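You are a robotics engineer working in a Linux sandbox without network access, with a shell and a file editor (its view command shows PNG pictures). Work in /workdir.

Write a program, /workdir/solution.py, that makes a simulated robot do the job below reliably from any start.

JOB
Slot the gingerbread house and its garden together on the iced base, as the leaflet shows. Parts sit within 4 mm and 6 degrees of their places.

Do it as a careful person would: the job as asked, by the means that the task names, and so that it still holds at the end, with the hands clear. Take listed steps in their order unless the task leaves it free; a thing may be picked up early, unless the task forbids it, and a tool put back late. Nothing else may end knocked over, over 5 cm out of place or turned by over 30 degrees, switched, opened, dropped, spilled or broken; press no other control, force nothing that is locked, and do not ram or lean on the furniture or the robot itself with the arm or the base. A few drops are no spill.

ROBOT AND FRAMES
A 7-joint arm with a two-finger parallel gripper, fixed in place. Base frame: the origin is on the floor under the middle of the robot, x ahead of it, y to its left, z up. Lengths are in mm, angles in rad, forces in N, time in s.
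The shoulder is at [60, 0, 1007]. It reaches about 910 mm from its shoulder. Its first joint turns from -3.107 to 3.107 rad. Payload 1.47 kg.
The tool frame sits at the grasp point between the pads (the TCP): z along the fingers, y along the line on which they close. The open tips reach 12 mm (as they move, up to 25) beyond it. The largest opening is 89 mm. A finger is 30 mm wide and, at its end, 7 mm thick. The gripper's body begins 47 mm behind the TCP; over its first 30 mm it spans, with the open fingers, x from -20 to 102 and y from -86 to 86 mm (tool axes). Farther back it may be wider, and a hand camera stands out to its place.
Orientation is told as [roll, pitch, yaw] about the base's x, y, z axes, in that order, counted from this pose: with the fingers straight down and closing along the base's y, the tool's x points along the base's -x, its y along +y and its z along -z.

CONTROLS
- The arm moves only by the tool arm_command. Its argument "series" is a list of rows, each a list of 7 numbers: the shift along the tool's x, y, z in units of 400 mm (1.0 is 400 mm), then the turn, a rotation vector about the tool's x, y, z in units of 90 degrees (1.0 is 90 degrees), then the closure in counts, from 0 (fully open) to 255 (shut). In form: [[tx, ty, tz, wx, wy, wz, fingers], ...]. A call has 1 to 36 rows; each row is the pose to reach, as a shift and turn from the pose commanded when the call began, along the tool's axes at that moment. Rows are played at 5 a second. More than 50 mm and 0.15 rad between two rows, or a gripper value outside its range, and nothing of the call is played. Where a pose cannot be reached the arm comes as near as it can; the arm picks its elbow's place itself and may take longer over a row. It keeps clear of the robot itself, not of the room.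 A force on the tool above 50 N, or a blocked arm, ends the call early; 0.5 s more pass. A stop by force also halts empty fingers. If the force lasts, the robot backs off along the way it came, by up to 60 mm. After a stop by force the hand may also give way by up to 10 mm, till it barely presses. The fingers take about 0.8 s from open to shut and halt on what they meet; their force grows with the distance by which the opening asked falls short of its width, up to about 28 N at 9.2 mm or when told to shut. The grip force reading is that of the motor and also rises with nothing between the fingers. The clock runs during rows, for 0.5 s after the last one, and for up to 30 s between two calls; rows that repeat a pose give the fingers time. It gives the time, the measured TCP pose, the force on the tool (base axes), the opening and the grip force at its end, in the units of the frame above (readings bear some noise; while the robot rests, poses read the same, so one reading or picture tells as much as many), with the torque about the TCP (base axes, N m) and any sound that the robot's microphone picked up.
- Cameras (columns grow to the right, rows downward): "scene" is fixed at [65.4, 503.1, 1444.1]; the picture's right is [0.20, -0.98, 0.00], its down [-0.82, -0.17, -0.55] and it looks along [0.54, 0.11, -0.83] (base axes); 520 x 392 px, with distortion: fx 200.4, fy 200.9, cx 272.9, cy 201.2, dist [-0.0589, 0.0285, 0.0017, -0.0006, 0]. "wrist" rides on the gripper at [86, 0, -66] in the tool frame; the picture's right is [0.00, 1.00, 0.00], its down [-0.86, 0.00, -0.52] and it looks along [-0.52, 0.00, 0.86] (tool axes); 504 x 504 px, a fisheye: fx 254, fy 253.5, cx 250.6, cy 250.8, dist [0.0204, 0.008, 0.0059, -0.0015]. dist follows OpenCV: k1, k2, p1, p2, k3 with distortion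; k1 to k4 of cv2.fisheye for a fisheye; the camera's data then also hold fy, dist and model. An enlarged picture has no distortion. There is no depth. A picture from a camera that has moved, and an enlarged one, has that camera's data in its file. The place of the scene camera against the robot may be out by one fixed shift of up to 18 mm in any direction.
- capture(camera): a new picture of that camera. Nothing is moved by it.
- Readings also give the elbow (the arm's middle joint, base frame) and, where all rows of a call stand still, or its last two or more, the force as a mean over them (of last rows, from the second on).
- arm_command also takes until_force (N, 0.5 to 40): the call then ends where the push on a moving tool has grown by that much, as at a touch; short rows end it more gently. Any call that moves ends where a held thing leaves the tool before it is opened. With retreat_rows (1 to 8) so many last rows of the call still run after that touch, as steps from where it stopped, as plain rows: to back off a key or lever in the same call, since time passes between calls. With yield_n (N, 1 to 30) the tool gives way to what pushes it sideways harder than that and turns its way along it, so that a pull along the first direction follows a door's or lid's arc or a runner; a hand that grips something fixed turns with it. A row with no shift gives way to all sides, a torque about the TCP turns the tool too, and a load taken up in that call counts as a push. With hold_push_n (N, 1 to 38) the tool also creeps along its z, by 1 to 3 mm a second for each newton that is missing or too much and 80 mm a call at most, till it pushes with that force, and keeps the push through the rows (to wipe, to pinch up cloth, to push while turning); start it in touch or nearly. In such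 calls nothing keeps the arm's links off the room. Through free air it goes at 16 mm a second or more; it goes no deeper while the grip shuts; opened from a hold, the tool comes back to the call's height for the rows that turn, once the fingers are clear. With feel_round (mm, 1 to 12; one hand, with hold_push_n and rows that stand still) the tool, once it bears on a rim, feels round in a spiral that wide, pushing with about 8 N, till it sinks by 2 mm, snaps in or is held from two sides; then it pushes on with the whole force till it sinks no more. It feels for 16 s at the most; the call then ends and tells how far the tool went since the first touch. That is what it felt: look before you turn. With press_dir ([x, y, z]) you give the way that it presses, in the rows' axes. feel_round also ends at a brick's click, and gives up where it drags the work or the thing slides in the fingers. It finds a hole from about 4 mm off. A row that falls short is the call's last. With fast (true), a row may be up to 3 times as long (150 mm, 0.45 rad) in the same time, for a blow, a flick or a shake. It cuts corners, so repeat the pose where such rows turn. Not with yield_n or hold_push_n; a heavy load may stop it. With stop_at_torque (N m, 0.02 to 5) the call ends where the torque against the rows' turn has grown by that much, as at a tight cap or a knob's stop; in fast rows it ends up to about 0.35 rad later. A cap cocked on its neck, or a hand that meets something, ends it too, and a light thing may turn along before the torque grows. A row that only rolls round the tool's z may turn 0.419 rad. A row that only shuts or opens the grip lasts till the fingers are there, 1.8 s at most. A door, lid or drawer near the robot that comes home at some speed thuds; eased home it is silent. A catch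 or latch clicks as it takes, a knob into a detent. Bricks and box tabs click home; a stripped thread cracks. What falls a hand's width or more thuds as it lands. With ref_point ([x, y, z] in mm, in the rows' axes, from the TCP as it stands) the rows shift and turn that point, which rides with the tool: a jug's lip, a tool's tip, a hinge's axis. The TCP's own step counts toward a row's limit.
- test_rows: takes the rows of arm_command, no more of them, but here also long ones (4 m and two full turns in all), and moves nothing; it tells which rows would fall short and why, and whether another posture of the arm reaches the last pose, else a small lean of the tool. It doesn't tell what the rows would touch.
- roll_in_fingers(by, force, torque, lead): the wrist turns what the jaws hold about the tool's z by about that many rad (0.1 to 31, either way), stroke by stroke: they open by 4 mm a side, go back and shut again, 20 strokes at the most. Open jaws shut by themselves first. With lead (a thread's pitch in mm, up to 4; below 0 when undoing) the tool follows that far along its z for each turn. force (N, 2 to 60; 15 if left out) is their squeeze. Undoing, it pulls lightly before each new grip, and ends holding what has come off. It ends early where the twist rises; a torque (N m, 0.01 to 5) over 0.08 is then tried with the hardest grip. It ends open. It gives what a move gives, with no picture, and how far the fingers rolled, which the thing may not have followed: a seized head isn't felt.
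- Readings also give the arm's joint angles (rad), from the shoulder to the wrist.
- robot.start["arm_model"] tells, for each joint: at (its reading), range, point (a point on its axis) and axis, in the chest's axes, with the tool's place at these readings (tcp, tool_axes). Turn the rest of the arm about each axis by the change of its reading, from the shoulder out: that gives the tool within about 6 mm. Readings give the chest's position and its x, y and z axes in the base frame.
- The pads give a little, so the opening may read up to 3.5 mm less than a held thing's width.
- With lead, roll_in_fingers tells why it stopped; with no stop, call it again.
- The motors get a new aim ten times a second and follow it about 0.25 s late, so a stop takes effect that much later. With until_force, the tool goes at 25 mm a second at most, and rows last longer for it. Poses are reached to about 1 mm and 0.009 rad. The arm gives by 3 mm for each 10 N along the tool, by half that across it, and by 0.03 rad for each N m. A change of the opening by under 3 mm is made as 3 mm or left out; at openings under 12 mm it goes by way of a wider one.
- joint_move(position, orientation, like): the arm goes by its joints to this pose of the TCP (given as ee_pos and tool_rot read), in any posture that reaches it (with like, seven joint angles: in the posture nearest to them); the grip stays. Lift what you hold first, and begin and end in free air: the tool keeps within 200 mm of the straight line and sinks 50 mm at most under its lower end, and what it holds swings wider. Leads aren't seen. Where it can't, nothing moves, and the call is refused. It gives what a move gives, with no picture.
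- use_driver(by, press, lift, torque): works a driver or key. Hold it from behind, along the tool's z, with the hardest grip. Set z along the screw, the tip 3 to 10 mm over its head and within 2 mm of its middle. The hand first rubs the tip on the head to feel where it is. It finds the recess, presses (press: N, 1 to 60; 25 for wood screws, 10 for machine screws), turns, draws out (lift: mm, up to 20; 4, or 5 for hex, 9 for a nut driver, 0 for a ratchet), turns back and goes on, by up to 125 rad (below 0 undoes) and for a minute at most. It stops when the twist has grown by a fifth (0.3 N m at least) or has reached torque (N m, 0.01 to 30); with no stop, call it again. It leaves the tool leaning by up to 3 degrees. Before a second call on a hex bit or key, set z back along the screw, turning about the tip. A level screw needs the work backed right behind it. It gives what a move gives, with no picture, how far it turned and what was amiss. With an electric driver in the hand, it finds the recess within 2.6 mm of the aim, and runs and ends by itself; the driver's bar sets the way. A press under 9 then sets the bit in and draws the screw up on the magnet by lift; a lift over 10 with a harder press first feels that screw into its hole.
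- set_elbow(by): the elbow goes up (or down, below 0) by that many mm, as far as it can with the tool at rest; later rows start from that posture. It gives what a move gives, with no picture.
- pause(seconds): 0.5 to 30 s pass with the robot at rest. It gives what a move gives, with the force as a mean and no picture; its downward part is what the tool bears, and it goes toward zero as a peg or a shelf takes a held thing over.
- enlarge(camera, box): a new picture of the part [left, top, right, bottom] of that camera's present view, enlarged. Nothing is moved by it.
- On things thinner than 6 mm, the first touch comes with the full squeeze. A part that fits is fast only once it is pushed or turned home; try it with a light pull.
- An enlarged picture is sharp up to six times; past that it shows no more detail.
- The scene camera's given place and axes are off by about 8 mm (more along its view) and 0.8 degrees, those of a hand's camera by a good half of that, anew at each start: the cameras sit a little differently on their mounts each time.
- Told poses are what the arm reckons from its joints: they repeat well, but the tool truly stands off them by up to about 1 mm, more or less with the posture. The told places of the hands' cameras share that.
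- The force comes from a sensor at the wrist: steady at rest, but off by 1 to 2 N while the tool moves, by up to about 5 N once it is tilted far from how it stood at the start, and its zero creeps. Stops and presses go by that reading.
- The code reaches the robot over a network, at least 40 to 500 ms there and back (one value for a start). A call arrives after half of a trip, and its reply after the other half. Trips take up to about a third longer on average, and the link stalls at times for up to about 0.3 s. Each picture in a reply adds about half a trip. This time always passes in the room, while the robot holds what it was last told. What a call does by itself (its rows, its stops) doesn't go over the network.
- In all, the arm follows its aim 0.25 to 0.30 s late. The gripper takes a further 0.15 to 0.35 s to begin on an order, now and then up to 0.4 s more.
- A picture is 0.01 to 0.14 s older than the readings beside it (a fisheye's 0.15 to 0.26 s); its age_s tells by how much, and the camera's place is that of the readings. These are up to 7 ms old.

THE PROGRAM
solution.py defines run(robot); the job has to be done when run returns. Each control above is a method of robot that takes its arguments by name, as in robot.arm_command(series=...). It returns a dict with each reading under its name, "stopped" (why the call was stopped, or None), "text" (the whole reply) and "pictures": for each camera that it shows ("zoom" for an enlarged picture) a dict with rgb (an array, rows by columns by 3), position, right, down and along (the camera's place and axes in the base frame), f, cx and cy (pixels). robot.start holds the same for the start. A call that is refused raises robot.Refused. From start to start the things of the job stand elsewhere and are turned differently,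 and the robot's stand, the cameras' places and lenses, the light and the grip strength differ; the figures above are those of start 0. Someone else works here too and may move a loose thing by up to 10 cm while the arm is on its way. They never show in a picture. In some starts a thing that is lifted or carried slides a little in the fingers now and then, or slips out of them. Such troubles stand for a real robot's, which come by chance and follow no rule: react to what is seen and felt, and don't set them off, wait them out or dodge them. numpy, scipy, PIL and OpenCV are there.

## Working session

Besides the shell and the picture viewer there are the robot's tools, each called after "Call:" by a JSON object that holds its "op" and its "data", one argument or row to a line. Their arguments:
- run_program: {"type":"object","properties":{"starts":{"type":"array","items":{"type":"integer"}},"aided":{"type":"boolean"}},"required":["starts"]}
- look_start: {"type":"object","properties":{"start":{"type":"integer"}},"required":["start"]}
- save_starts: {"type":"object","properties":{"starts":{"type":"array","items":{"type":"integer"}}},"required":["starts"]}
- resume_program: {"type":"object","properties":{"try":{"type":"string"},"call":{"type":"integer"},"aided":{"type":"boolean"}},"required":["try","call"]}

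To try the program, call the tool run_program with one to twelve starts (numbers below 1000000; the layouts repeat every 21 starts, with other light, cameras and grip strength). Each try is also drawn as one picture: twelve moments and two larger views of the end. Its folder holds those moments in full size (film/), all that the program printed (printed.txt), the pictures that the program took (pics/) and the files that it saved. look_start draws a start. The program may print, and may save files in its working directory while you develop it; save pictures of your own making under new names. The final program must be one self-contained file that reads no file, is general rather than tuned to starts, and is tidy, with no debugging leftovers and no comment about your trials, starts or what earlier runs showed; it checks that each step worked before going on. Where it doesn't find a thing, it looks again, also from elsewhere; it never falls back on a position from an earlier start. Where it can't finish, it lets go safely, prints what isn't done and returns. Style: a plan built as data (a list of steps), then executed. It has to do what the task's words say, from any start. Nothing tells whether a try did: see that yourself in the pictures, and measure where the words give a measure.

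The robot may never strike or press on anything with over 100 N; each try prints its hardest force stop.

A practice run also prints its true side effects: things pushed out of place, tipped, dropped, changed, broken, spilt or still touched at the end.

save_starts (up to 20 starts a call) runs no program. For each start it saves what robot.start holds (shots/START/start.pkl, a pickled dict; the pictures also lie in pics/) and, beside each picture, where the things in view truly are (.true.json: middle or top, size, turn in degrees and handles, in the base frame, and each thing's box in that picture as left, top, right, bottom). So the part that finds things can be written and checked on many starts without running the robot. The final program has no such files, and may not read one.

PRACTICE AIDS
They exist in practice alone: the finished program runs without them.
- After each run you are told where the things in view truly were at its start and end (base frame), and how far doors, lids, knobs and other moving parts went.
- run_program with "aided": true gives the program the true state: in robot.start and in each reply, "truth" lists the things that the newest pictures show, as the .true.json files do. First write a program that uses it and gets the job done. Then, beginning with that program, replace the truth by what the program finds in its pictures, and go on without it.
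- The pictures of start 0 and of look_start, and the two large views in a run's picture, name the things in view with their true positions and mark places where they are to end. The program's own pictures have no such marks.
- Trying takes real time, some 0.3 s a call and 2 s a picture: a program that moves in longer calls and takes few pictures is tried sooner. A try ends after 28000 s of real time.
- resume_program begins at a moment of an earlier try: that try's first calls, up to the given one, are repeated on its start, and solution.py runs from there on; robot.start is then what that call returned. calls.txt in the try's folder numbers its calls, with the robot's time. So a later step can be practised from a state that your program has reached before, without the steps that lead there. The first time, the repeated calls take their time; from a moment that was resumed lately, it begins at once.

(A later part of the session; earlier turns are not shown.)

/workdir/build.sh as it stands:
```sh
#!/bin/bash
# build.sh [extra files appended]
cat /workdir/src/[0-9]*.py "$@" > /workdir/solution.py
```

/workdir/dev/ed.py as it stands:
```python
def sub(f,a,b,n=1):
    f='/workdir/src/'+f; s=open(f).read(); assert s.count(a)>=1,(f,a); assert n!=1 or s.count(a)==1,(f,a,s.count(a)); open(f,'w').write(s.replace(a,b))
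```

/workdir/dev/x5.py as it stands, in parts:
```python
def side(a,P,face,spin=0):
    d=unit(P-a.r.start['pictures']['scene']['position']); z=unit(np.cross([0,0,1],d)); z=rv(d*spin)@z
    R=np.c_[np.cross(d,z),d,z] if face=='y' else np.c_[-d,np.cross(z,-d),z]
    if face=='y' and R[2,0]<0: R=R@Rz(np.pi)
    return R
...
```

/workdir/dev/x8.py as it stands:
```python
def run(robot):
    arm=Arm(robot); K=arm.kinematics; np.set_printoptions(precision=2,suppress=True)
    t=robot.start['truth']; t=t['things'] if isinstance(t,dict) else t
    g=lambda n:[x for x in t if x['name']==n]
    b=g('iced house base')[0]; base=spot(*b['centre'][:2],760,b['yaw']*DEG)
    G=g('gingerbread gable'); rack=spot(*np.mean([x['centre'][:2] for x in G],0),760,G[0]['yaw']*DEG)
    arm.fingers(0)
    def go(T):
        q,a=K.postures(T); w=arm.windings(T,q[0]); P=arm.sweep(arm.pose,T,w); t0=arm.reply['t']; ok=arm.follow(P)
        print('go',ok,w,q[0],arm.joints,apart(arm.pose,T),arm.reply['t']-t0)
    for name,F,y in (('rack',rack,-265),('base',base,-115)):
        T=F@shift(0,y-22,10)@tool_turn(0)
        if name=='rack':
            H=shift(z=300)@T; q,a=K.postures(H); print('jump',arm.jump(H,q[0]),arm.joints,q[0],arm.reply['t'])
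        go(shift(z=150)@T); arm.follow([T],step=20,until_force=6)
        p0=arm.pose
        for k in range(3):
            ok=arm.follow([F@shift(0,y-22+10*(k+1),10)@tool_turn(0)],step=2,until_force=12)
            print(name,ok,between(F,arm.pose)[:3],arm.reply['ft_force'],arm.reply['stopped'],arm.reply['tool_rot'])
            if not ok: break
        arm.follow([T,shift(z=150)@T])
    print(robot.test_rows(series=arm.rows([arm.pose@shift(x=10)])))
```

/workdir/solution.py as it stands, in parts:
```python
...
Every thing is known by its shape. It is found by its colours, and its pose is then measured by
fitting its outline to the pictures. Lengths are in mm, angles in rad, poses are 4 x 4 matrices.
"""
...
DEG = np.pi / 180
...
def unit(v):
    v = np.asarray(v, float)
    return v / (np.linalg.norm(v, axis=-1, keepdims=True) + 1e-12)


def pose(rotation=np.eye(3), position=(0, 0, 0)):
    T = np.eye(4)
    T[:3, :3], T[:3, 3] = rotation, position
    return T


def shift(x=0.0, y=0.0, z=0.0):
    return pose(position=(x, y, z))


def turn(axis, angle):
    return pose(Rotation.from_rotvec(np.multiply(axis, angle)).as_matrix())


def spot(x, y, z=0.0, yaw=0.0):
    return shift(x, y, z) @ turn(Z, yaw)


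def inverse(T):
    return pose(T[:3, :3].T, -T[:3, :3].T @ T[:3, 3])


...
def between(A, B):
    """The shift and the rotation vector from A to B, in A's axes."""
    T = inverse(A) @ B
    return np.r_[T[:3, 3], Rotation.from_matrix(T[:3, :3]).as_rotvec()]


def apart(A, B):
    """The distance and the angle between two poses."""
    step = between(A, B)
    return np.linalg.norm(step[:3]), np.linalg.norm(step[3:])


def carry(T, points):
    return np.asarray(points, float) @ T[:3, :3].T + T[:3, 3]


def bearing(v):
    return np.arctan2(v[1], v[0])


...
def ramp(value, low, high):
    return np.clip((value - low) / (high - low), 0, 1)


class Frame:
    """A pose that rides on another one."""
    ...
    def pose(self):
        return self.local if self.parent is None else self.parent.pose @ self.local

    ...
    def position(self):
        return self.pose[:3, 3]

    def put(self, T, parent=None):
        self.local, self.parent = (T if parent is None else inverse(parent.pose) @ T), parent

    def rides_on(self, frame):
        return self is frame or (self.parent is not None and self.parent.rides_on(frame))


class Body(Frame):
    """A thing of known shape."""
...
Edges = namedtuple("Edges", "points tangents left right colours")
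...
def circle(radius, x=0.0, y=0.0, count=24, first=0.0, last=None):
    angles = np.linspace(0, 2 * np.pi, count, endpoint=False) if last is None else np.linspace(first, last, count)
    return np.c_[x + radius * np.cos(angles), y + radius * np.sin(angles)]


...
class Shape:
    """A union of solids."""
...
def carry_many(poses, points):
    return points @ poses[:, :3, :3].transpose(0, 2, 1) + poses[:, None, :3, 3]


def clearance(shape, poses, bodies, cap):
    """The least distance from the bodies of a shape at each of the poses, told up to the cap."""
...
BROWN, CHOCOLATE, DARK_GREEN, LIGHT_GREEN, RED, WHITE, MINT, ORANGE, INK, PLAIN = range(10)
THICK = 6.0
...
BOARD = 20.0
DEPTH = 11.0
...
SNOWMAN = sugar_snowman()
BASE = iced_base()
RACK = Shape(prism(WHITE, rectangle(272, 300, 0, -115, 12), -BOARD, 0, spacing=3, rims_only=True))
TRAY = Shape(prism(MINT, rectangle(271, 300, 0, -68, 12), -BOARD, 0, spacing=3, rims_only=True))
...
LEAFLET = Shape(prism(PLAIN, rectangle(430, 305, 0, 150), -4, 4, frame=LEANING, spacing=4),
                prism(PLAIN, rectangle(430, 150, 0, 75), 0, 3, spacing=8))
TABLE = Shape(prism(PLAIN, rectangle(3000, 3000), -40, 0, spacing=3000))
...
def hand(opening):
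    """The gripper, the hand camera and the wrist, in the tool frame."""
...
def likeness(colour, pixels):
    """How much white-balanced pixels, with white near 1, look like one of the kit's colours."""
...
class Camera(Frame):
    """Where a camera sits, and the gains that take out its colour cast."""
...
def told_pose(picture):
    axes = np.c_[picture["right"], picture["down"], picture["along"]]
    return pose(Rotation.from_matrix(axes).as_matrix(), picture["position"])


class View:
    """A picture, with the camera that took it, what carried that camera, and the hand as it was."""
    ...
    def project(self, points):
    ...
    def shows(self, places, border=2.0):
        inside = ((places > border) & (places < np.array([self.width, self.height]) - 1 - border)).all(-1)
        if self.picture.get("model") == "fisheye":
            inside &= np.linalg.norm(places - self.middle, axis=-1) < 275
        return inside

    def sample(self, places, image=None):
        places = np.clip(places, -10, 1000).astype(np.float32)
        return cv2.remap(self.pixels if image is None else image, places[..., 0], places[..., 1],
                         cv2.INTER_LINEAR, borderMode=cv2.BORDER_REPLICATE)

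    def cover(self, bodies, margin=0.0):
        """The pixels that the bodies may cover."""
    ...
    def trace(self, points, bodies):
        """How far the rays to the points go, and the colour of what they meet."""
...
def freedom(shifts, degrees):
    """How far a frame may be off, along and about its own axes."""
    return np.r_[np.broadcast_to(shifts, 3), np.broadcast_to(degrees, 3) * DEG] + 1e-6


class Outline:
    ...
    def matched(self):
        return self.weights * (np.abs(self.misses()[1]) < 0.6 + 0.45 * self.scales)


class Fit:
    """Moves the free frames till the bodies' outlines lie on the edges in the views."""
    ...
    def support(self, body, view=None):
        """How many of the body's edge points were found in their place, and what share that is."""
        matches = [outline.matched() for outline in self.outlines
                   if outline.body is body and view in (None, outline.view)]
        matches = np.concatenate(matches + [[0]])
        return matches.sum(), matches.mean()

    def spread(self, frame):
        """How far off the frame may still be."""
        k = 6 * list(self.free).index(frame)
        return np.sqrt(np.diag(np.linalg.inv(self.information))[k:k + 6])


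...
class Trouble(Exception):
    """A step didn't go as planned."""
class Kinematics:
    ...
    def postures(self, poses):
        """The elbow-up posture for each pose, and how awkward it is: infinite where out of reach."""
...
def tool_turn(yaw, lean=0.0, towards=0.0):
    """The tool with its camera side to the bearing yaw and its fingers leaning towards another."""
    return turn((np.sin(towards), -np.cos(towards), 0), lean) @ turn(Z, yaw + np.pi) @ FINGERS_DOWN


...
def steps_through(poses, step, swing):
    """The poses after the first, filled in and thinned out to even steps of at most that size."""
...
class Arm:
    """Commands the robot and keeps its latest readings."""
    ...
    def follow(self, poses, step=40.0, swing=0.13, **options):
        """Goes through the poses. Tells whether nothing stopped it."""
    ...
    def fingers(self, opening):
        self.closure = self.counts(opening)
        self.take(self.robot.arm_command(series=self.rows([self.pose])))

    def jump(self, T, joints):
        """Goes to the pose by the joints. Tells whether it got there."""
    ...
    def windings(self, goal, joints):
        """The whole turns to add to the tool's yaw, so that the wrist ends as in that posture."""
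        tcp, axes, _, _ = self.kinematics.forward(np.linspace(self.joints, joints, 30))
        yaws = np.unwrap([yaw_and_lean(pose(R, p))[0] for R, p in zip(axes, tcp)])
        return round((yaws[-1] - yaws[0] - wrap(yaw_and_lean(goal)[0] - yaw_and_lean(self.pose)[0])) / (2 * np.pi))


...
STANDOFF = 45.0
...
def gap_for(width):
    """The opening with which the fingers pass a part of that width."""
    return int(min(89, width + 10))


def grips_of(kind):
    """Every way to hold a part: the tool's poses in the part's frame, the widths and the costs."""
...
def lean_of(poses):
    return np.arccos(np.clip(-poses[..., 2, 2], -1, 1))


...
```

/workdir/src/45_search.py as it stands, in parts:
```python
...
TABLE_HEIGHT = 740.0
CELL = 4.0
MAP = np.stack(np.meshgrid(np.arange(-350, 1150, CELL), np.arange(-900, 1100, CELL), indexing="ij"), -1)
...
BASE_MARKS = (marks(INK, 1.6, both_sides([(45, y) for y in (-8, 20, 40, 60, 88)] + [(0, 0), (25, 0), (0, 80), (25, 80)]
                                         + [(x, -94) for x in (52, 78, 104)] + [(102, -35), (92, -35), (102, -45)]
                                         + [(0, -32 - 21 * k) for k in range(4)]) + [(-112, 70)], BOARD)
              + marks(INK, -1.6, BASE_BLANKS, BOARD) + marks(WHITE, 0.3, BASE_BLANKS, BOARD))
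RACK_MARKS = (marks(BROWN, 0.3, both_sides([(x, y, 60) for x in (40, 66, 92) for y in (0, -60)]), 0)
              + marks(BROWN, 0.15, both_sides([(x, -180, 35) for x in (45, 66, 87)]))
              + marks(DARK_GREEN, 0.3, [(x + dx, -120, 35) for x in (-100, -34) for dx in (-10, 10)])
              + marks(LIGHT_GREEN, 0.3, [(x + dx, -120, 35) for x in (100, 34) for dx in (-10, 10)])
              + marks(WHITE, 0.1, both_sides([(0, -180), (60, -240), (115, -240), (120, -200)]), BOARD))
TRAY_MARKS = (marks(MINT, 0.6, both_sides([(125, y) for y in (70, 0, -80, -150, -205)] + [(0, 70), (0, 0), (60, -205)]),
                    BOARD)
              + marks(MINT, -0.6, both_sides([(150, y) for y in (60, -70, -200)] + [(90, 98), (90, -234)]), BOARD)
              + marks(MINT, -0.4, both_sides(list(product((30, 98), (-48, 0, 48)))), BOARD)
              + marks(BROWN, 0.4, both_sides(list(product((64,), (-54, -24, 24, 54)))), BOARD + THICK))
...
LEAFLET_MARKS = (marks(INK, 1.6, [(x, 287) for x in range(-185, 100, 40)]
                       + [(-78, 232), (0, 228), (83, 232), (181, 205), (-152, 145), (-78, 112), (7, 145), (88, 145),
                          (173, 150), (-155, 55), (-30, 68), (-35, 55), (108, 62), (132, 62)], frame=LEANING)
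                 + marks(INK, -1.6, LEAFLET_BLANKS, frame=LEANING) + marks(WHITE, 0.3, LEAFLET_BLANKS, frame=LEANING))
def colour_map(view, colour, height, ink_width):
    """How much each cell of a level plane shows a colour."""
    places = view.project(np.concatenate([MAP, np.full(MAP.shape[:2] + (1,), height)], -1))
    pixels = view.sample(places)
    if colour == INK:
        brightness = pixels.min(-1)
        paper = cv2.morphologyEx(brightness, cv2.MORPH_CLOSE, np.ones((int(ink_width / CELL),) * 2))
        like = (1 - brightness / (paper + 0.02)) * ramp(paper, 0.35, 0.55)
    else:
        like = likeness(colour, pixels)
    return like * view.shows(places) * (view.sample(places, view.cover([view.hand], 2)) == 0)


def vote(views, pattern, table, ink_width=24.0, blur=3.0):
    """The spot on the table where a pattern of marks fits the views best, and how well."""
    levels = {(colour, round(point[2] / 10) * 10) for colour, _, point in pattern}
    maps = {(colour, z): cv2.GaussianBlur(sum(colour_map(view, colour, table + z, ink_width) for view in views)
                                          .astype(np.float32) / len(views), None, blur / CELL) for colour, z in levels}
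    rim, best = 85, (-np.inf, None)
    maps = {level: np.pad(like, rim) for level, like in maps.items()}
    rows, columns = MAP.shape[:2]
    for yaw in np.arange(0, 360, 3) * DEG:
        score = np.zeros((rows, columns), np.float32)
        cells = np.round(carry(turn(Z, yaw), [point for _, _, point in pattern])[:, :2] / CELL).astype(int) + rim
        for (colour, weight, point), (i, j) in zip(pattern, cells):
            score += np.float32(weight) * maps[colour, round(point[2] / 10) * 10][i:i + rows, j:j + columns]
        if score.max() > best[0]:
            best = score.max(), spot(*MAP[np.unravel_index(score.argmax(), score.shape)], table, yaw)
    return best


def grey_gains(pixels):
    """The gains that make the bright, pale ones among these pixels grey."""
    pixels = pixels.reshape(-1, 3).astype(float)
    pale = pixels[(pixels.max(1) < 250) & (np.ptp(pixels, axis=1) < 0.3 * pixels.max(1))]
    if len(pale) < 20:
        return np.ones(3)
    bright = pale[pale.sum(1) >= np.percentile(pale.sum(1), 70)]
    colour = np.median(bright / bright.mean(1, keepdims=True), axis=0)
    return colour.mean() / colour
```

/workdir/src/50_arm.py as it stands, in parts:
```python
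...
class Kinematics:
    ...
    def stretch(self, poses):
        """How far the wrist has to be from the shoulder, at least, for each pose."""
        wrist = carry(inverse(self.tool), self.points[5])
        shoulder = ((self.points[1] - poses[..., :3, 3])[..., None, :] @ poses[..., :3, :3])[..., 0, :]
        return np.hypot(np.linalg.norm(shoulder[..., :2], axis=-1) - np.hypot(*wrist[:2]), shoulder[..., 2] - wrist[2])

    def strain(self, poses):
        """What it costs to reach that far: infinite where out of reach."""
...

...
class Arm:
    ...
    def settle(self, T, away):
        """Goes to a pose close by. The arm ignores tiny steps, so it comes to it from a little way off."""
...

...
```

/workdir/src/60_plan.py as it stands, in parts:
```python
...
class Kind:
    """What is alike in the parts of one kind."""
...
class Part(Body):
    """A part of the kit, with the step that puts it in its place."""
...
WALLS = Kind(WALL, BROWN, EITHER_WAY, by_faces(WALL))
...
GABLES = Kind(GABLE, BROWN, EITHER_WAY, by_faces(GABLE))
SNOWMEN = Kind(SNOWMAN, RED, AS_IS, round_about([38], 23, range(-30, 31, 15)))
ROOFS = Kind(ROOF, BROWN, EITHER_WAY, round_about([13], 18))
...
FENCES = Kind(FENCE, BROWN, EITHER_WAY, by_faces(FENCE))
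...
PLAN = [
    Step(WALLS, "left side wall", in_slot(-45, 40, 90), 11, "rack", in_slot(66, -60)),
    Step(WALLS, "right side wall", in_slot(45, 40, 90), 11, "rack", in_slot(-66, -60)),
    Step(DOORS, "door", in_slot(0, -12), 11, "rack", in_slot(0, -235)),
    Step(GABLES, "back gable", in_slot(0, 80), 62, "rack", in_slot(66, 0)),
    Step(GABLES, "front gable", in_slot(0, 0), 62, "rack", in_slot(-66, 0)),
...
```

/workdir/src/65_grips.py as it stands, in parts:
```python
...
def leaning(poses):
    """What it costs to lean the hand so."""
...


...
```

```bash
cd /workdir && cat > /tmp/e.py <<'E'
exec(open('/workdir/dev/ed.py').read())
sub('45_search.py','''    """How much each cell of a level plane shows a colour."""''','''    """How much each cell of a level plane shows a colour, and whether it is in view."""''')
sub('45_search.py','''    return like * view.shows(places) * (view.sample(places, view.cover([view.hand], 2)) == 0)
''','''    seen = view.shows(places) & (view.sample(places, view.cover([view.hand], 2)) == 0)
    return np.float32([like * seen, seen])
''')
sub('45_search.py','''    levels = {(colour, round(point[2] / 10) * 10) for colour, _, point in pattern}
    maps = {(colour, z): cv2.GaussianBlur(sum(colour_map(view, colour, table + z, ink_width) for view in views)
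                                          .astype(np.float32) / len(views), None, blur / CELL) for colour, z in levels}
    rim, best = 85, (-np.inf, None)
    maps = {level: np.pad(like, rim) for level, like in maps.items()}
''','''    maps, rim, best = {}, 85, (-np.inf, None)
    for colour, z in {(colour, round(point[2] / 10) * 10) for colour, _, point in pattern}:
        like, seen = sum(colour_map(view, colour, table + z, ink_width) for view in views)
        maps[colour, z] = np.pad(cv2.GaussianBlur(like / np.maximum(seen, 1), None, blur / CELL), rim)
''')
sub('45_search.py','''def grey_gains(pixels):''','''def patches(view, colour, known, height):
    """Where on a level plane the view has patches of a colour, apart from the known bodies, by size."""
    places = view.project(np.concatenate([MAP, np.full(MAP.shape[:2] + (1,), height)], -1))
    like, seen = colour_map(view, INK if colour == CHOCOLATE else colour, height, 70)
    like *= view.sample(places, view.cover(known, 5)) == 0
    like = cv2.morphologyEx(like, cv2.MORPH_OPEN, np.ones((3, 3) if colour == CHOCOLATE else (1, 1)))
    _, _, stats, middles = cv2.connectedComponentsWithStats(np.uint8(like > 0.45))
    return [(area * CELL ** 2, np.r_[MAP[0, 0] + CELL * middle[::-1], height])
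            for area, middle in zip(stats[1:, cv2.CC_STAT_AREA], middles[1:])]


def likely_poses(view, shape, turns, near, count):
    """The poses of a shape close to a point that best match the colours in the view, one for each turn."""
    eye = view.pose[:3, 3]
    sight = unit(near - eye)
    right = unit(np.cross(sight, view.pose[:3, 1]))
    sheet = pose(np.c_[right, np.cross(sight, right), sight], near)
    cell = shape.radius / 30
    steps = np.arange(-66, 67) * cell
    places = view.project(carry(sheet, np.stack(np.meshgrid(steps, steps, [0], indexing="ij"), -1)[:, :, 0]))
    pixels = view.sample(places, cv2.blur(view.pixels, (3, 3)))
    edges = Edges(*(column[::max(1, len(shape.edges.points) // 700)] for column in shape.edges))
    maps = {colour: cv2.GaussianBlur(np.float32(likeness(colour, pixels) * view.shows(places)), None, 0.8)
            for colour in np.unique(edges.colours)}
    found = []
    for T in turns:
        R = sheet[:3, :3].T @ T[:3, :3]
        rim = np.flatnonzero((edges.left @ R[2]) * (edges.right @ R[2]) < 0)
        rim = rim[np.linspace(0, len(rim) - 1, 60).astype(int)]
        points = ((edges.points[rim] - shape.centre) @ R.T)[:, :2] / cell
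        outward = unit(((edges.left + edges.right)[rim] @ R.T)[:, :2])
        score = np.zeros((65, 65), np.float32)
        for offset, weight in ((-1.2, 1), (1.6, -0.8)):
            for (i, j), colour in zip(np.round(points + offset * outward).astype(int) + 34, edges.colours[rim]):
                score += weight * (0.4 if colour == WHITE else 1) * maps[colour][i:i + 65, j:j + 65]
        middle = carry(sheet, np.r_[(np.array(np.unravel_index(score.argmax(), score.shape)) - 32) * cell, 0])
        found.append((score.max(), pose(T[:3, :3], middle) @ shift(*-shape.centre)))
    best = []
    for _, T in sorted(found, key=lambda pair: -pair[0]):
        outline = carry(T, shape.points[::10])
        if all(shape.distance(carry(inverse(other), outline), 10).max() > 0.15 * shape.radius for other in best):
            best.append(T)
            if len(best) == count:
                break
    return best


def grey_gains(pixels):''')
sub('60_plan.py','SNOWMEN = Kind(SNOWMAN, RED,','SNOWMEN = Kind(SNOWMAN, CHOCOLATE,')
E
python3 /tmp/e.py
cat > src/70_scene.py <<'E'
# ---------------------------------------------------------------------------------------------
# Looking, and getting about
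# ---------------------------------------------------------------------------------------------

class Eyes:
    """Takes the pictures."""

    def __init__(self, robot, arm):
        self.robot, self.arm, self.wide = robot, arm, robot.start["pictures"]
        self.told_mount = inverse(arm.pose) @ told_pose(self.wide["wrist"])
        self.cameras = {"wrist": Camera(self.told_mount), "scene": Camera(np.eye(4))}
        for name, camera in self.cameras.items():
            camera.gains = grey_gains(self.wide[name]["rgb"])

    def view(self, name, picture):
        carrier = Frame(self.arm.pose if name == "wrist" else told_pose(picture))
        shape = hand(round(self.arm.opening))[name == "scene"]
        return View(picture, self.cameras[name], carrier, Body("hand", shape, self.arm.pose))

    def look(self, name, points=None):
        """A view from that camera, enlarged round the points where they are in sight."""
        wide = self.view(name, self.wide[name])
        places = np.zeros((0, 2)) if points is None else wide.project(points)
        places = places[wide.shows(places, 0)]
        if len(places):
            size = int(np.clip(np.ptp(places, axis=0).max(), 84, 300))
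            corner = np.clip((places.min(0) + places.max(0) - size) / 2, 0, (wide.width - size, wide.height - size))
            left, top = corner.astype(int).tolist()
            picture = self.robot.enlarge(camera=name, box=[left, top, left + size, top + size])["pictures"]["zoom"]
        else:
            picture = self.robot.capture(camera=name)["pictures"][name]
        if name == "wrist":
            self.arm.tool.local = told_pose(picture) @ inverse(self.told_mount)
        return self.view(name, picture)


def around(body, margin):
    """The corners of a box round the body."""
    return carry(body.pose, list(product(*zip(body.shape.low - margin, body.shape.high + margin))))


class Mover:
    """Takes the hand, and what it holds, from place to place without touching anything."""

    ROOM = 16.0

    def __init__(self, arm, bodies):
        self.arm, self.kinematics, self.bodies = arm, arm.kinematics, bodies

    def room(self, poses, cap=ROOM):
        arm, poses = self.arm, np.reshape(poses, (-1, 4, 4))
        others = [body for body in self.bodies if not body.rides_on(arm.tool)]
        moving = [(hand(round(arm.opening))[1], np.eye(4))]
        moving += [(body.shape, inverse(arm.pose) @ body.pose) for body in self.bodies if body.rides_on(arm.tool)]
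        return np.min([clearance(shape, poses @ T, others, cap) for shape, T in moving], 0)

    def passable(self, poses, room):
        steps = np.array(steps_through(poses, 12, 0.08))
        return self.kinematics.strain(steps).max() < np.inf and self.room(steps, room + 0.1).min() >= room

    def ways_out(self, T):
        """Poses in free air to which a straight move leads from the pose, with their distances."""
        room = min(6, self.room(T)[0]) - 1
        for lift, pull in product((0, 35, 70, 110, 160, 230), (0, 60, 140)):
            way = shift(*(lift * Z - pull * self.kinematics.outward(T[:3, 3]))) @ T
            if self.kinematics.strain(way) < np.inf and self.room(way)[0] >= self.ROOM:
                if lift + pull == 0 or self.kinematics.stretch(T) > 640 or self.passable([T, way], room):
                    yield lift + 1.5 * pull, way

    def route(self, goal):
        arm = self.arm
        (posture,), (awkward,) = self.kinematics.postures(goal)
        if awkward == np.inf:
            raise Trouble("a pose is out of reach")
        windings, (distance, angle) = arm.windings(goal, posture), apart(arm.pose, goal)
        if distance < 130 and angle < 0.5 and not windings:
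            if self.passable([arm.pose, goal], min(6, *self.room([arm.pose, goal])) - 1.5):
                return [goal]
        pairs = product(self.ways_out(arm.pose), self.ways_out(goal))
        for (_, out), (_, back) in sorted(pairs, key=lambda pair: pair[0][0] + pair[1][0]):
            sweep = arm.sweep(out, back, windings)
            if self.passable(sweep, self.ROOM - 1):
                return sweep + [goal]
        raise Trouble("no way is free")

    def travel(self, goal):
        if not self.arm.follow(self.route(goal)):
            raise Trouble("the arm didn't get through")

    def vantages(self, point, distances):
        """Goes to one pose after another from which the hand camera sees the point, each from a new side."""
        outward, used = bearing(self.kinematics.outward(point)), []
        leans = [(0, 0), (40, 0), (55, 0)] + [(25, towards) for towards in range(0, 360, 60)]
        turns = np.array([tool_turn(outward + yaw * DEG, lean * DEG, outward + towards * DEG)
                          for yaw in range(-140, 141, 35) for lean, towards in leans])

        def angles(A, B):
            return np.arccos(np.clip((np.einsum("kij,ij->k", A[:, :3, :3], B[:3, :3]) - 1) / 2, -1, 1))

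        for distance in distances:
            poses = shift(*point) @ turns @ shift(-45, 0, 66 - distance)
            costs = self.kinematics.postures(poses)[1] + 0.5 * leaning(poses) + 0.3 * angles(poses, self.arm.pose)
            for T in used:
                costs += 2 * ramp(-angles(poses, T), -1.6, 0) + 3 * ramp(poses[:, :3, 2] @ T[:3, 2], 0.8, 1)
            costs[self.room(poses, 30) < 30] = np.inf
            for k in np.argsort(costs)[:min(6, np.isfinite(costs).sum())]:
                try:
                    self.travel(poses[k])
                except Trouble:
                    continue
                used.append(poses[k])
                yield
                break

    def overview(self, heading, height=370.0):
        """Goes high up, with the elbow on top, to look over the table in that direction."""
        shoulder = self.kinematics.points[1] * (1, 1, 0)
        T = shift(*shoulder) @ turn(Z, heading) @ shift(400, 0, TABLE_HEIGHT + height) @ tool_turn(0, 25 * DEG)
        posture = self.kinematics.postures(T)[0][0]
        if abs(self.arm.joints[2]) < 0.4 and abs(self.arm.joints[4]) < 1.5:
            return self.travel(T)
        self.arm.follow([shift(z=max(0, T[2, 3] - self.arm.pose[2, 3])) @ self.arm.pose], step=5, until_force=10)
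        if not self.arm.jump(T, posture):
            self.travel(T)


# ---------------------------------------------------------------------------------------------
# Keeping track of where things are
# ---------------------------------------------------------------------------------------------

BOARDS = {"base": (BASE, BASE_MARKS), "rack": (RACK, RACK_MARKS), "tray": (TRAY, TRAY_MARKS)}
ON_TABLE = freedom((5, 5, 1.5), (0.15, 0.15, 1.5))


class Scene:
    """Finds the things on the table and measures them."""

    def __init__(self, eyes, mover):
        self.eyes, self.mover, self.bodies = eyes, mover, mover.bodies
        self.table = Body("table", TABLE, shift(z=TABLE_HEIGHT))
        self.boards = {name: Body(name, shape, np.eye(4)) for name, (shape, _) in BOARDS.items()}
        self.base, self.leaflet = self.boards["base"], Body("leaflet", LEAFLET, np.eye(4))
        self.parts = [Part(step, step.stock, self.boards[step.board]) if step.board else Part(step, np.eye(4))
                      for step in PLAN]
        self.bodies.append(self.table)

    def load(self, board):
        return [board] + [part for part in self.parts if part.parent is board]

    def know(self, *bodies):
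        self.bodies += [body for body in bodies if body not in self.bodies]

    def forget(self, body):
        self.bodies[:] = [other for other in self.bodies if other is not body]

    def fit(self, views, bodies, free, reach, priors=None):
        """A fit in which boards lie level on the table, and the fixed camera may be a little off."""
        level = {board: spot(*board.position[:2], self.table.position[2] + BOARD, bearing(board.pose[:, 0]))
                 for board in self.boards.values() if board in free}
        fixed = self.eyes.cameras["scene"]
        if any(view.camera is fixed for view in views):
            free = {fixed: freedom(1.5, 0.02)} | free
        return Fit(views, bodies, free, self.bodies, reach, level | (priors or {}))

    def look_over(self, turns=(0, 40, -40)):
        """Wide views of the table from high up, round the direction of the base."""
        heading, views = bearing(self.mover.kinematics.outward(self.base.position)), []
        for angle in turns:
            self.mover.overview(heading + angle * DEG)
            views.append(self.eyes.look("wrist"))
        return views

    def survey(self):
        """Finds the boards and the leaflet, and calibrates both cameras on them."""
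        eyes, height = self.eyes, self.table.position[2]
        first = [eyes.view(name, picture) for name, picture in eyes.wide.items()]
        self.base.local = max((vote([view], BASE_MARKS, height) for view in first), key=lambda found: found[0])[1]
        views = self.look_over()
        self.guess_boards(views)
        self.leaflet.local = vote(views, LEAFLET_MARKS, height, 100, 6)[1]
        if clearance(LEAFLET, self.leaflet.pose, self.boards.values(), 5)[0] > -5:
            self.know(self.leaflet)
        for board in self.boards.values():
            self.find_board(board, self.calibrate if board is self.base else self.measure_board)
        self.calibrate_fixed_camera()
        return views

    def guess_boards(self, views):
        for name, board in self.boards.items():
            board.local = vote(views, BOARDS[name][1], self.table.position[2])[1] @ shift(z=BOARD)
            self.know(*self.load(board))

    def find_board(self, board, measure):
        """Measures a board where it should be; if it isn't there, looks for it, farther round each time."""
        for turns in ((0, 40, -40), (80, 20, -20, -80), (120, 60, -60, -120)):
            if measure(board):
                return
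            views = self.look_over(turns)
            board.local = vote(views, BOARDS[board.name][1], self.table.position[2])[1] @ shift(z=BOARD)
        if not measure(board):
            raise Trouble(f"the {board.name} isn't to be seen")

    def calibrate(self, base):
        """Measures the base from several sides, and with it the hand camera's mount and colour cast."""
        camera, views, fit = self.eyes.cameras["wrist"], [], None
        for _ in self.mover.vantages(base.position, (320, 220, 220, 220)):
            views.append(self.eyes.look("wrist", around(base, 10)))
            if len(views) == 1:
                self.balance(views[0])
                if self.fit(views, [base], {base: freedom(10, (0.5, 0.5, 3))}, 14).support(base)[1] < 0.5:
                    return False
        if len(views) > 2:
            fit = self.fit(views, [base], {base: freedom(10, (0.05, 0.05, 3)), camera: freedom(5, 0.6)}, 10,
                           {camera: self.eyes.told_mount})
            self.table.local = shift(z=base.position[2] - BOARD)
        return fit is not None and fit.support(base)[1] > 0.6

    def balance(self, view):
        """Sets a camera's gains so that the icing on the base is white."""
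        cells = np.array(list(product(range(-120, 121, 4), range(-100, 101, 4), [0])))
        places = view.project(carry(self.base.pose, cells))
        columns, rows = places[view.shows(places)].astype(int).T
        if len(rows) > 200:
            view.camera.gains = grey_gains(view.picture["rgb"][rows, columns])
            view.balance()

    def calibrate_fixed_camera(self):
        camera = self.eyes.cameras["scene"]
        views = [self.eyes.look("scene", around(board, 25)) for board in self.boards.values()]
        self.balance(views[0])
        for view in views:
            view.balance()
        seen, guessed = vote(views[:1], BASE_MARKS, self.table.position[2])
        offset = self.base.position - guessed[:3, 3] - BOARD * Z
        if seen > 0.5 and np.linalg.norm(offset) < 50:
            camera.local = shift(*(offset @ views[0].pose[:3, :3]))
        bodies = [body for board in self.boards.values() for body in self.load(board)]
        self.fit(views, bodies, {camera: freedom(15, 1)}, 14, {camera: np.eye(4)})

    def measure_board(self, board):
        """Measures a board and what stands on it from above. Tells whether it is there."""
        for _ in self.mover.vantages(carry(board.pose, board.shape.centre), (320, 260)):
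            view = self.eyes.look("wrist", around(board, 20))
            fit = self.fit([view], self.load(board), {board: freedom((10, 10, 1.5), (0.15, 0.15, 3))}, 16)
            if np.divide(*np.sum([(found, found / (share + 1e-9)) for found, share in
                                  map(fit.support, self.load(board))], 0) + (0, 1)) > 0.5:
                return True
        return False

    def measure(self, part, play=freedom((2, 2, 0.7), (1.5, 1.5, 4)), reach=6.0, cameras=("wrist",)):
        """Measures a part where it should be, with its board. Tells whether it is there."""
        board = part.parent
        free = {part: play} | ({board: ON_TABLE} if board else {})
        before = {frame: frame.local for frame in free}
        views = [self.eyes.look(name, around(part, 30)) for name in cameras]
        found, share = self.fit(views, self.load(board) if board else [part], free, reach).support(part)
        if found < 15 or share < 0.4:
            for frame in free:
                frame.local = before[frame]
        return found >= 15 and share >= 0.4

    def measure_held(self, part, play, reach, cameras):
        """Measures how the part lies in the fingers and how the base lies under it."""
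        goal = Body("", part.shape, self.base.pose @ part.step.place)
        near = [body for body in self.load(self.base)[1:] if np.linalg.norm(body.position - goal.position) < 110]
        points = {"wrist": np.r_[around(part, 8), around(goal, 20)], "scene": around(goal, 70)}
        views = [self.eyes.look(name, points[name]) for name in cameras]
        free = {self.base: ON_TABLE, part.parent: play} | {body: freedom(0.5, 0.3) for body in near}
        fit = self.fit(views, [self.base, part] + near, free, reach)
        return fit.support(part, views[0]), fit.support(self.base, views[0])

    def find(self, part, views):
        """Finds a part that is on no board, from the patches of its colour in the wide views."""
        self.forget(part)
        for turns in ((20, -20, -65, 65), (0, 45, 100, -45, -100), ()):
            for point in self.hunches(part, views)[:5]:
                if self.identify(part, point):
                    return self.know(part)
            views = self.look_over(turns)
        raise Trouble(f"the {part.name} isn't to be seen")

    def hunches(self, part, views):
        """Points within reach where the views show the part's colour, the likeliest first."""
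        known, height = [body for body in self.bodies if body is not self.table], self.table.position[2] + 35
        found = [(min(area, 400) / 400, point) for view in views
                 for area, point in patches(view, part.kind.colour, known, height)
                 if 60 < area < 2.5 * part.shape.radius ** 2
                 and 250 < np.linalg.norm((point - self.mover.kinematics.points[1])[:2]) < 950]
        ranked = sorted(found, key=lambda one: -sum(weight for weight, point in found
                                                    if np.linalg.norm(point - one[1]) < 45))
        points = []
        for _, point in ranked:
            if all(np.linalg.norm(point - other) > 45 for other in points):
                points.append(point)
        return points

    def identify(self, part, point):
        """Looks closely whether the part is near the point, and measures how it lies."""
        shape, views, table = part.shape, [], self.table.position[2]
        box = point + 2 * shape.radius * np.array(list(product((-1, 1), (-1, 1), (-0.5, 0.5))))
        for _ in self.mover.vantages(point, (220, 220)):
            views.append(self.eyes.look("wrist", box))
        if not views:
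            return False
        rests = [np.eye(4)] + [turn(Z, yaw * DEG) @ turn(X, 96 * DEG) for yaw in range(0, 360, 10)]
        eye, best = views[0].pose[:3, 3], (0, 0, None)
        for T in likely_poses(views[0], shape, rests, point * (1, 1, 0) + (table + 22) * Z, 3):
            sight = carry(T, shape.centre) - eye
            part.put(shift(*(sight * (table - carry(T, shape.points)[:, 2].min()) / sight[2])) @ T)
            free = {part: freedom(6, (8, 8, 1))}
            found, share = Fit(views, [part], free, self.bodies + [part], 7).support(part)
            best = max(best, (share, found, part.pose), key=lambda result: result[0])
        if best[0] > 0.4:
            part.put(best[2])
            self.find_nose(part, views)
        return best[0] > 0.4

    def find_nose(self, snowman, views):
        """Turns the snowman about his axis to where the views show his nose. Tells whether they do."""
        angles, nose = np.arange(0, 360, 1.5) * DEG, np.array([(0, -y, 38) for y in (12.2, 13.2, 14.2)])
        points = carry_many(snowman.pose @ np.array([turn(Z, angle) for angle in angles]), nose)
        score = np.zeros(len(angles))
        for view in views:
            depth, _ = view.trace(points[:, 1], [Body("", Shape(*SNOWMAN.solids[:-1]), snowman.pose)])
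            clear = depth > np.linalg.norm(points[:, 1] - view.pose[:3, 3], axis=1)
            score += clear * likeness(ORANGE, view.sample(view.project(points))).mean(1)
        score = gaussian_filter1d(score, 2.5, mode="wrap")
        if score.max() > 0.25:
            snowman.local = snowman.local @ turn(Z, angles[score.argmax()])
        return score.max() > 0.25


E
cat > src/80_build.py <<'E'
# ---------------------------------------------------------------------------------------------
# Doing the steps
# ---------------------------------------------------------------------------------------------

class Builder:
    """Carries out the plan."""

    def __init__(self, robot):
        self.arm = Arm(robot)
        self.kinematics = self.arm.kinematics
        self.mover = Mover(self.arm, [])
        self.scene = Scene(Eyes(robot, self.arm), self.mover)
        self.base = self.scene.base

    def prepare(self):
        self.arm.fingers(gap_for(THICK))
        views = self.scene.survey()
        for part in self.scene.parts:
            if part.step.board is None:
                self.scene.find(part, views)
        self.draw_rack_near()

    def draw_rack_near(self):
        """Pulls the rack round a little by one of its parts, if its far parts are hard to reach."""
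        rack, kinematics = self.scene.boards["rack"], self.kinematics
        load = self.scene.load(rack)
        others = [body for body in self.scene.bodies if body not in load and body is not self.scene.table]
        far = [part for part in load[1:] if part.kind in (WALLS, GABLES)]
        middle = shift(*RACK.centre)

        def moved(x, y, degrees):
            return rack.pose @ middle @ spot(x, y, 0, degrees * DEG) @ inverse(middle)

        def effort(x, y, degrees):
            total = 3 * any((x, y, degrees)) + np.hypot(x, y) / 30 + abs(degrees) / 15
            for part in far:
                grips, _, costs = grips_of(part.kind)
                poses = moved(x, y, degrees) @ part.local @ grips[grips[:, 2, 2] < -0.7]
                total += np.min(costs[grips[:, 2, 2] < -0.7] + 2 * leaning(poses)
                                + 2 * kinematics.strain(shift(z=25) @ poses))
            return total

        shifts = [(0, 0)] + [tuple(point) for radius in (20, 38) for point in circle(radius, 0, 0, 7, np.pi, 2 * np.pi)]
        moves = sorted(((*point, degrees) for point in shifts for degrees in range(-21, 22, 7)),
                       key=lambda move: effort(*move))
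        for move in moves[:moves.index((0, 0, 0))]:
            way = steps_through([rack.pose, moved(*move)], 8, 0.05)
            if clearance(RACK, way, others, 7).min() >= min(6, clearance(RACK, rack.pose, others, 7)[0] - 1):
                return self.drag(rack, way[-1])

    def drag(self, board, goal):
        """Slides a board over the table by a part that stands in it."""
        load, move = self.scene.load(board), inverse(board.pose) @ goal
        others = [body for body in self.scene.bodies if body not in load]
        for handle in [part for part in load[1:] if part.kind is FENCES]:
            transfer = choose_transfer(self.kinematics, handle, [goal @ handle.local], 0, others)
            if transfer:
                self.grasp(handle, transfer)
                way = steps_through([board.pose, board.pose @ move], 2, 0.01)
                self.arm.follow([T @ handle.local @ transfer.grip for T in way], step=3, swing=0.02, until_force=25)
                board.local = self.arm.pose @ inverse(handle.local @ transfer.grip)
                self.let_go(transfer.width)
                return self.scene.find_board(board, self.scene.measure_board)

    def grasp(self, part, transfer):
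        """Looks at the part on the way to it, and closes the fingers on it."""
        arm = self.arm
        arm.fingers(gap_for(transfer.width))
        for back in (2.5 * STANDOFF, STANDOFF):
            T = part.pose @ transfer.grip @ shift(z=-back)
            if back == STANDOFF or self.kinematics.postures(T)[1][0] < np.inf:
                self.mover.travel(T)
                if not self.scene.measure(part):
                    raise Trouble(f"the {part.name} isn't where it was")
        T = part.pose @ transfer.grip
        if not arm.follow([T @ shift(z=4 - STANDOFF), T], step=4.5, until_force=7):
            self.let_go(transfer.width)
            raise Trouble(f"the fingers met something at the {part.name}")
        arm.fingers(0)
        if not -3.6 < arm.opening - transfer.width < 1.5:
            self.let_go(transfer.width)
            raise Trouble(f"the fingers missed the {part.name}")

    def let_go(self, width):
        self.arm.fingers(gap_for(width))
        self.arm.follow([self.arm.aim @ shift(z=-STANDOFF)], step=10)

    def move(self, part):
        """Takes the part from where it is to its place."""
        arm, step = self.arm, part.step
        goals = [self.base.pose @ step.place @ T for T in part.kind.symmetries]
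        transfer = choose_transfer(self.kinematics, part, goals, step.entry, self.scene.bodies)
        if transfer is None:
            raise Trouble(f"no grip suits the {part.name}")
        place = inverse(self.base.pose) @ transfer.goal
        self.grasp(part, transfer)
        part.local, part.parent = inverse(transfer.grip) , Frame(np.eye(4), arm.tool)
        if not arm.follow([shift(z=DEPTH + 9) @ arm.aim], step=4):
            raise Trouble(f"the {part.name} didn't come up")
        self.seat(part, place)
        part.put(part.pose, self.base)
        self.let_go(transfer.width)
        if not self.scene.measure(part, freedom(2, 3), 4):
            raise Trouble(f"the {part.name} isn't where it was put")

    def seat(self, part, place):
        """Brings the held part over its place, lines it up by sight and lowers it by touch."""
        arm, entry = self.arm, part.step.entry
        flat = part.kind not in (ROOFS, SNOWMEN)

        def over(height, x=0.0, y=0.0):
            return self.base.pose @ place @ shift(x, y, height) @ inverse(part.pose) @ arm.pose

        def height():
            return between(self.base.pose @ place, part.pose)[2]

        def look(slip, reach, *cameras):
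            play = freedom((slip, 0.5, slip), (0.7, slip, 0.7) if flat else slip)
            self.scene.measure_held(part, play, reach, cameras)

        def square(level):
            for _ in range(4):
                if apart(arm.pose, over(level))[1] > 0.17 * DEG:
                    arm.settle(over(level), (self.base.pose @ place)[:3, 2])

        def lower(level, step, x=0.0, y=0.0):
            return arm.follow([over(height() - 1, x, y), over(level, x, y)], step=step, until_force=4.5)

        self.mover.travel(over(entry + 13))
        look(4, 8, "wrist", "scene")
        arm.follow([over(entry + 8), over(entry + 4)], step=4)
        look(0.5, 2.5, "wrist")
        square(entry + 4)
        for x, y in [(0, 0), (0, 0), (0, 0.5), (0, -0.5), (1, 0), (-1, 0), (0, 0), (2, 0), (-2, 0)]:
            if height() > DEPTH + 10 and lower(DEPTH + 4, 2.5, x, y):
                look(0.5, 2.5, "wrist")
                square(DEPTH + 4)
            if height() < DEPTH + 10:
                lower(-1.5, 1.3, x, y)
            if height() < 2:
                return
            level = height() + 4
            arm.follow([over(level)], step=2)
            look(2, 4, "wrist", "scene")
            square(level)
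        raise Trouble(f"the {part.name} won't go in")

    def build(self):
        self.prepare()
        for part in self.scene.parts:
            self.move(part)


def run(robot):
    Builder(robot).build()
E
cat > dev/hooks.py <<'E'


# ---- development hooks ----
import pickle, traceback, time as _time
np.set_printoptions(precision=2, suppress=True, linewidth=200)
DEV = dict(n=0, t=0.0, truth={}, log=open('dev.log', 'w'))
def LOG(*a):
    print('%6.1f' % DEV['t'], *a, file=DEV['log'], flush=True)
def dg(s): return np.r_[s[:3], s[3:] / DEG]
def _draw(view, outlines):
    im = np.ascontiguousarray(view.picture['rgb'][..., ::-1]).copy()
    for o in outlines:
        if o.view is not view: continue
        u = view.project(carry(o.body.pose, o.points)); m = o.matched()
        for p, g in zip(u, m):
            cv2.circle(im, tuple(np.clip(np.round(p * 4), -9999, 9999).astype(int).tolist()), 4, (255, 255, 0) if g > .3 else (255, 0, 255), -1, cv2.LINE_AA, 2)
    return cv2.resize(im, (504, 504 * im.shape[0] // im.shape[1]))
_fit = Fit.__init__
def _fit2(self, views, bodies, free, scenery, reach, priors=None):
    before = {f: f.local for f in free}; t0 = _time.process_time()
    DEV['n'] += 1
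    _fit(self, views, bodies, free, scenery, reach, priors)
    ims = [_draw(v, self.outlines) for v in views[:4]]; h = max(i.shape[0] for i in ims)
    cv2.imwrite('fit%03d.jpg' % DEV['n'], np.hstack([np.pad(i, ((0, h - i.shape[0]), (0, 0), (0, 0))) for i in ims]), [1, 88])
    sup = ' '.join('%s %d/%.2f' % (b.name.replace(' ', '_'), *self.support(b)) for b in bodies if self.support(b)[0] > 0 or b in free or b.parent in free and type(b.parent) is Frame)
    LOG('  fit%03d' % DEV['n'], '%.1fs' % (_time.process_time() - t0), sup[:230])
    for f in list(free)[:3]:
        LOG('       ', getattr(f, 'name', type(f).__name__), dg(between(before[f], f.local)), ('in hand %s sd %s' % (dg(between(np.eye(4), f.local)), dg(self.spread(f)))) if type(f) is Frame else '')
Fit.__init__ = _fit2
_vote = vote
def vote(views, pattern, *a):
    s, T = _vote(views, pattern, *a); LOG('  vote', len(views), len(pattern), '%.2f' % s, T[:2, 3], '%.0f' % (bearing(T[:, 0]) / DEG)); return s, T
_take = Arm.take
def _take2(self, reply, aim=None):
    DEV['t'] = reply['t']; DEV['reply'] = reply; _take(self, reply, aim)
    if self.stopped: LOG('  STOP', str(self.stopped)[:70], reply['ft_force'], 'w', self.opening)
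    elif aim is not None and apart(aim, self.pose)[0] > 3: LOG('  SHORT', dg(between(aim, self.pose)), self.joints, reply['text'][:200])
Arm.take = _take2
_choose = choose_transfer
def choose_transfer(k, part, *a):
    t0 = _time.process_time(); tr = _choose(k, part, *a)
    LOG('  grip', None if tr is None else (tr.grip[:3, 3].round(), tr.grip[:3, 0].round(1), 'lean %.0f %.0f cost %.1f' % (lean_of(part.pose @ tr.grip) / DEG, lean_of(tr.goal @ tr.grip) / DEG, tr.cost)), '%.1fs' % (_time.process_time() - t0)); return tr
def _wrap(cls, name, after=None):
    f = getattr(cls, name)
    def g(self, *a, **k):
        r = f(self, *a, **k); after(self, a, k, r); return r
    setattr(cls, name, g)
def _held(arm):
    B = DEV['B']
    for p in B.scene.parts:
        if p.rides_on(arm.tool):
            return min((dg(between(B.base.pose @ p.step.place @ y, p.pose)) for y in p.kind.symmetries), key=lambda s: abs(s[3:]).max())
_wrap(Arm, 'follow', lambda s, a, k, r: k.get('until_force') and LOG('  guarded', r, _held(s), DEV['reply']['ft_force']))
_wrap(Arm, 'settle', lambda s, a, k, r: LOG('  settle', _held(s)))
_wrap(Arm, 'fingers', lambda s, a, k, r: a[0] == 0 and LOG('  closed', s.opening, 'joints', s.joints))
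_wrap(Scene, 'measure_held', lambda s, a, k, r: LOG('  held', _held(s.mover.arm), 'w', s.mover.arm.opening))
_wrap(Scene, 'hunches', lambda s, a, k, r: LOG('  hunches', np.round(r[:6]).tolist()))
_wrap(Scene, 'find_nose', lambda s, a, k, r: LOG('  nose', r, a[0].position, a[0].pose[:3, 2], '%.1f' % (bearing(a[0].pose[:, 0]) / DEG)))
_wrap(Builder, 'drag', lambda s, a, k, r: LOG('  dragged, off goal', dg(between(a[1], a[0].pose))))
_route = Mover.route
def _route2(self, goal):
    t0 = _time.process_time(); r = _route(self, goal)
    if len(r) > 1: LOG('  route', (r[0][:3, 3] - self.arm.pose[:3, 3]).round(), (r[-2][:3, 3] - goal[:3, 3]).round(), '%.1fs' % (_time.process_time() - t0))
    return r
Mover.route = _route2
_move = Builder.move
def _move2(self, part, *a):
    LOG('MOVE', part.name); r = _move(self, part, *a)
    LOG('DONE', part.name, min((dg(between(self.base.pose @ part.step.place @ y, part.pose)) for y in part.kind.symmetries), key=lambda s: abs(s[3:]).max())); return r
Builder.move = _move2
_trouble = Trouble.__init__
def _trouble2(self, *a): LOG('TROUBLE', *a); _trouble(self, *a)
Trouble.__init__ = _trouble2
_init = Builder.__init__
def _init2(self, robot): DEV['B'] = self; _init(self, robot)
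Builder.__init__ = _init2
_run = run
def run(robot):
    try: _run(robot)
    except Exception as e:
        LOG(traceback.format_exc()); print('EXC', repr(e))
E
./build.sh dev/hooks.py; python3 -c "
import ast;ast.parse(open('/workdir/solution.py').read())"
```

```text
(no output)
```

Call:
{"op": "run_program", "data": {
  "starts": [0,7]
}}

```text
start 0: the program ran to its end; ended at 196 s after 84 calls; force stops 0; side effects: none; picture: runs/012_start0/film.png
truly, at the start (base frame, mm): iced house base middle [436.0, 403.0, 750.0], turned -50.0 degrees; gingerbread side wall middle [181.0, 676.0, 780.0], turned -47.0 degrees; gingerbread gable middle [225.0, 717.0, 803.0], turned -47.0 degrees; dark tree half middle [114.0, 660.0, 782.0], turned -47.0 degrees; light tree half middle [205.0, 562.0, 787.0], turned -47.0 degrees; gingerbread fence middle [93.0, 595.0, 767.0], turned -47.0 degrees; gingerbread roof panel middle [646.0, 259.0, 772.0], turned -46.0 degrees; candy cane middle [550.0, 196.0, 782.0], turned -46.0 degrees; gingerbread side wall middle [271.0, 580.0, 780.0], turned -47.0 degrees; gingerbread gable middle [314.0, 621.0, 803.0], turned -47.0 degrees; dark tree half middle [159.0, 612.0, 782.0], turned -47.0 degrees; light tree half middle [250.0, 514.0, 787.0], turned -47.0 degrees; gingerbread fence middle [183.0, 498.0, 767.0], turned -47.0 degrees; gingerbread roof panel middle [736.0, 167.0, 772.0], turned -46.0 degrees; candy cane middle [592.0, 153.0, 782.0], turned -46.0 degrees; chocolate door middle [97.0, 509.0, 773.0], turned -47.0 degrees
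truly, at the end (base frame, mm): iced house base middle [436.0, 403.0, 750.0], turned -50.0 degrees; gingerbread side wall middle [181.0, 676.0, 780.0], turned -47.0 degrees; gingerbread gable middle [225.0, 717.0, 803.0], turned -47.0 degrees; dark tree half middle [114.0, 660.0, 782.0], turned -47.0 degrees; light tree half middle [205.0, 562.0, 787.0], turned -47.0 degrees; gingerbread fence middle [93.0, 595.0, 767.0], turned -47.0 degrees; gingerbread roof panel middle [646.0, 259.0, 772.0], turned -46.0 degrees; candy cane middle [550.0, 196.0, 782.0], turned -46.0 degrees; gingerbread side wall middle [271.0, 580.0, 780.0], turned -47.0 degrees; gingerbread gable middle [314.0, 621.0, 803.0], turned -47.0 degrees; dark tree half middle [159.0, 612.0, 782.0], turned -47.0 degrees; light tree half middle [250.0, 514.0, 787.0], turned -47.0 degrees; gingerbread fence middle [183.0, 498.0, 767.0], turned -47.0 degrees; gingerbread roof panel middle [736.0, 167.0, 772.0], turned -46.0 degrees; candy cane middle [592.0, 153.0, 782.0], turned -46.0 degrees; chocolate door middle [97.0, 509.0, 773.0], turned -47.0 degrees
EXC Trouble("the arm didn't get through")

start 7: the program ran to its end; ended at 195 s after 90 calls; force stops 0; side effects: none; picture: runs/012_start7/film.png
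truly, at the start (base frame, mm): iced house base middle [448.0, 396.0, 750.0], turned -40.0 degrees; gingerbread side wall middle [159.0, 724.0, 780.0], turned -21.0 degrees; gingerbread gable middle [180.0, 780.0, 803.0], turned -21.0 degrees; dark tree half middle [106.0, 680.0, 782.0], turned -21.0 degrees; light tree half middle [232.0, 633.0, 787.0], turned -21.0 degrees; gingerbread fence middle [117.0, 612.0, 767.0], turned -21.0 degrees; gingerbread roof panel middle [694.0, 230.0, 772.0], turned -48.0 degrees; candy cane middle [595.0, 170.0, 782.0], turned -48.0 degrees; gingerbread side wall middle [283.0, 677.0, 780.0], turned -21.0 degrees; gingerbread gable middle [304.0, 734.0, 803.0], turned -21.0 degrees; dark tree half middle [168.0, 656.0, 782.0], turned -21.0 degrees; light tree half middle [293.0, 609.0, 787.0], turned -21.0 degrees; gingerbread fence middle [240.0, 565.0, 767.0], turned -21.0 degrees; gingerbread roof panel middle [780.0, 134.0, 772.0], turned -48.0 degrees; candy cane middle [635.0, 126.0, 782.0], turned -48.0 degrees; chocolate door middle [159.0, 537.0, 773.0], turned -21.0 degrees
truly, at the end (base frame, mm): iced house base middle [448.0, 396.0, 750.0], turned -40.0 degrees; gingerbread side wall middle [159.0, 724.0, 780.0], turned -21.0 degrees; gingerbread gable middle [180.0, 780.0, 803.0], turned -21.0 degrees; dark tree half middle [106.0, 680.0, 782.0], turned -21.0 degrees; light tree half middle [232.0, 633.0, 787.0], turned -21.0 degrees; gingerbread fence middle [117.0, 612.0, 767.0], turned -21.0 degrees; gingerbread roof panel middle [694.0, 230.0, 772.0], turned -48.0 degrees; candy cane middle [595.0, 170.0, 782.0], turned -48.0 degrees; gingerbread side wall middle [283.0, 677.0, 780.0], turned -21.0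 degrees; gingerbread gable middle [304.0, 734.0, 803.0], turned -21.0 degrees; dark tree half middle [168.0, 656.0, 782.0], turned -21.0 degrees; light tree half middle [293.0, 609.0, 787.0], turned -21.0 degrees; gingerbread fence middle [240.0, 565.0, 767.0], turned -21.0 degrees; gingerbread roof panel middle [780.0, 134.0, 772.0], turned -48.0 degrees; candy cane middle [635.0, 126.0, 782.0], turned -48.0 degrees; chocolate door middle [159.0, 537.0, 773.0], turned -21.0 degrees
EXC Trouble("the arm didn't get through")
```

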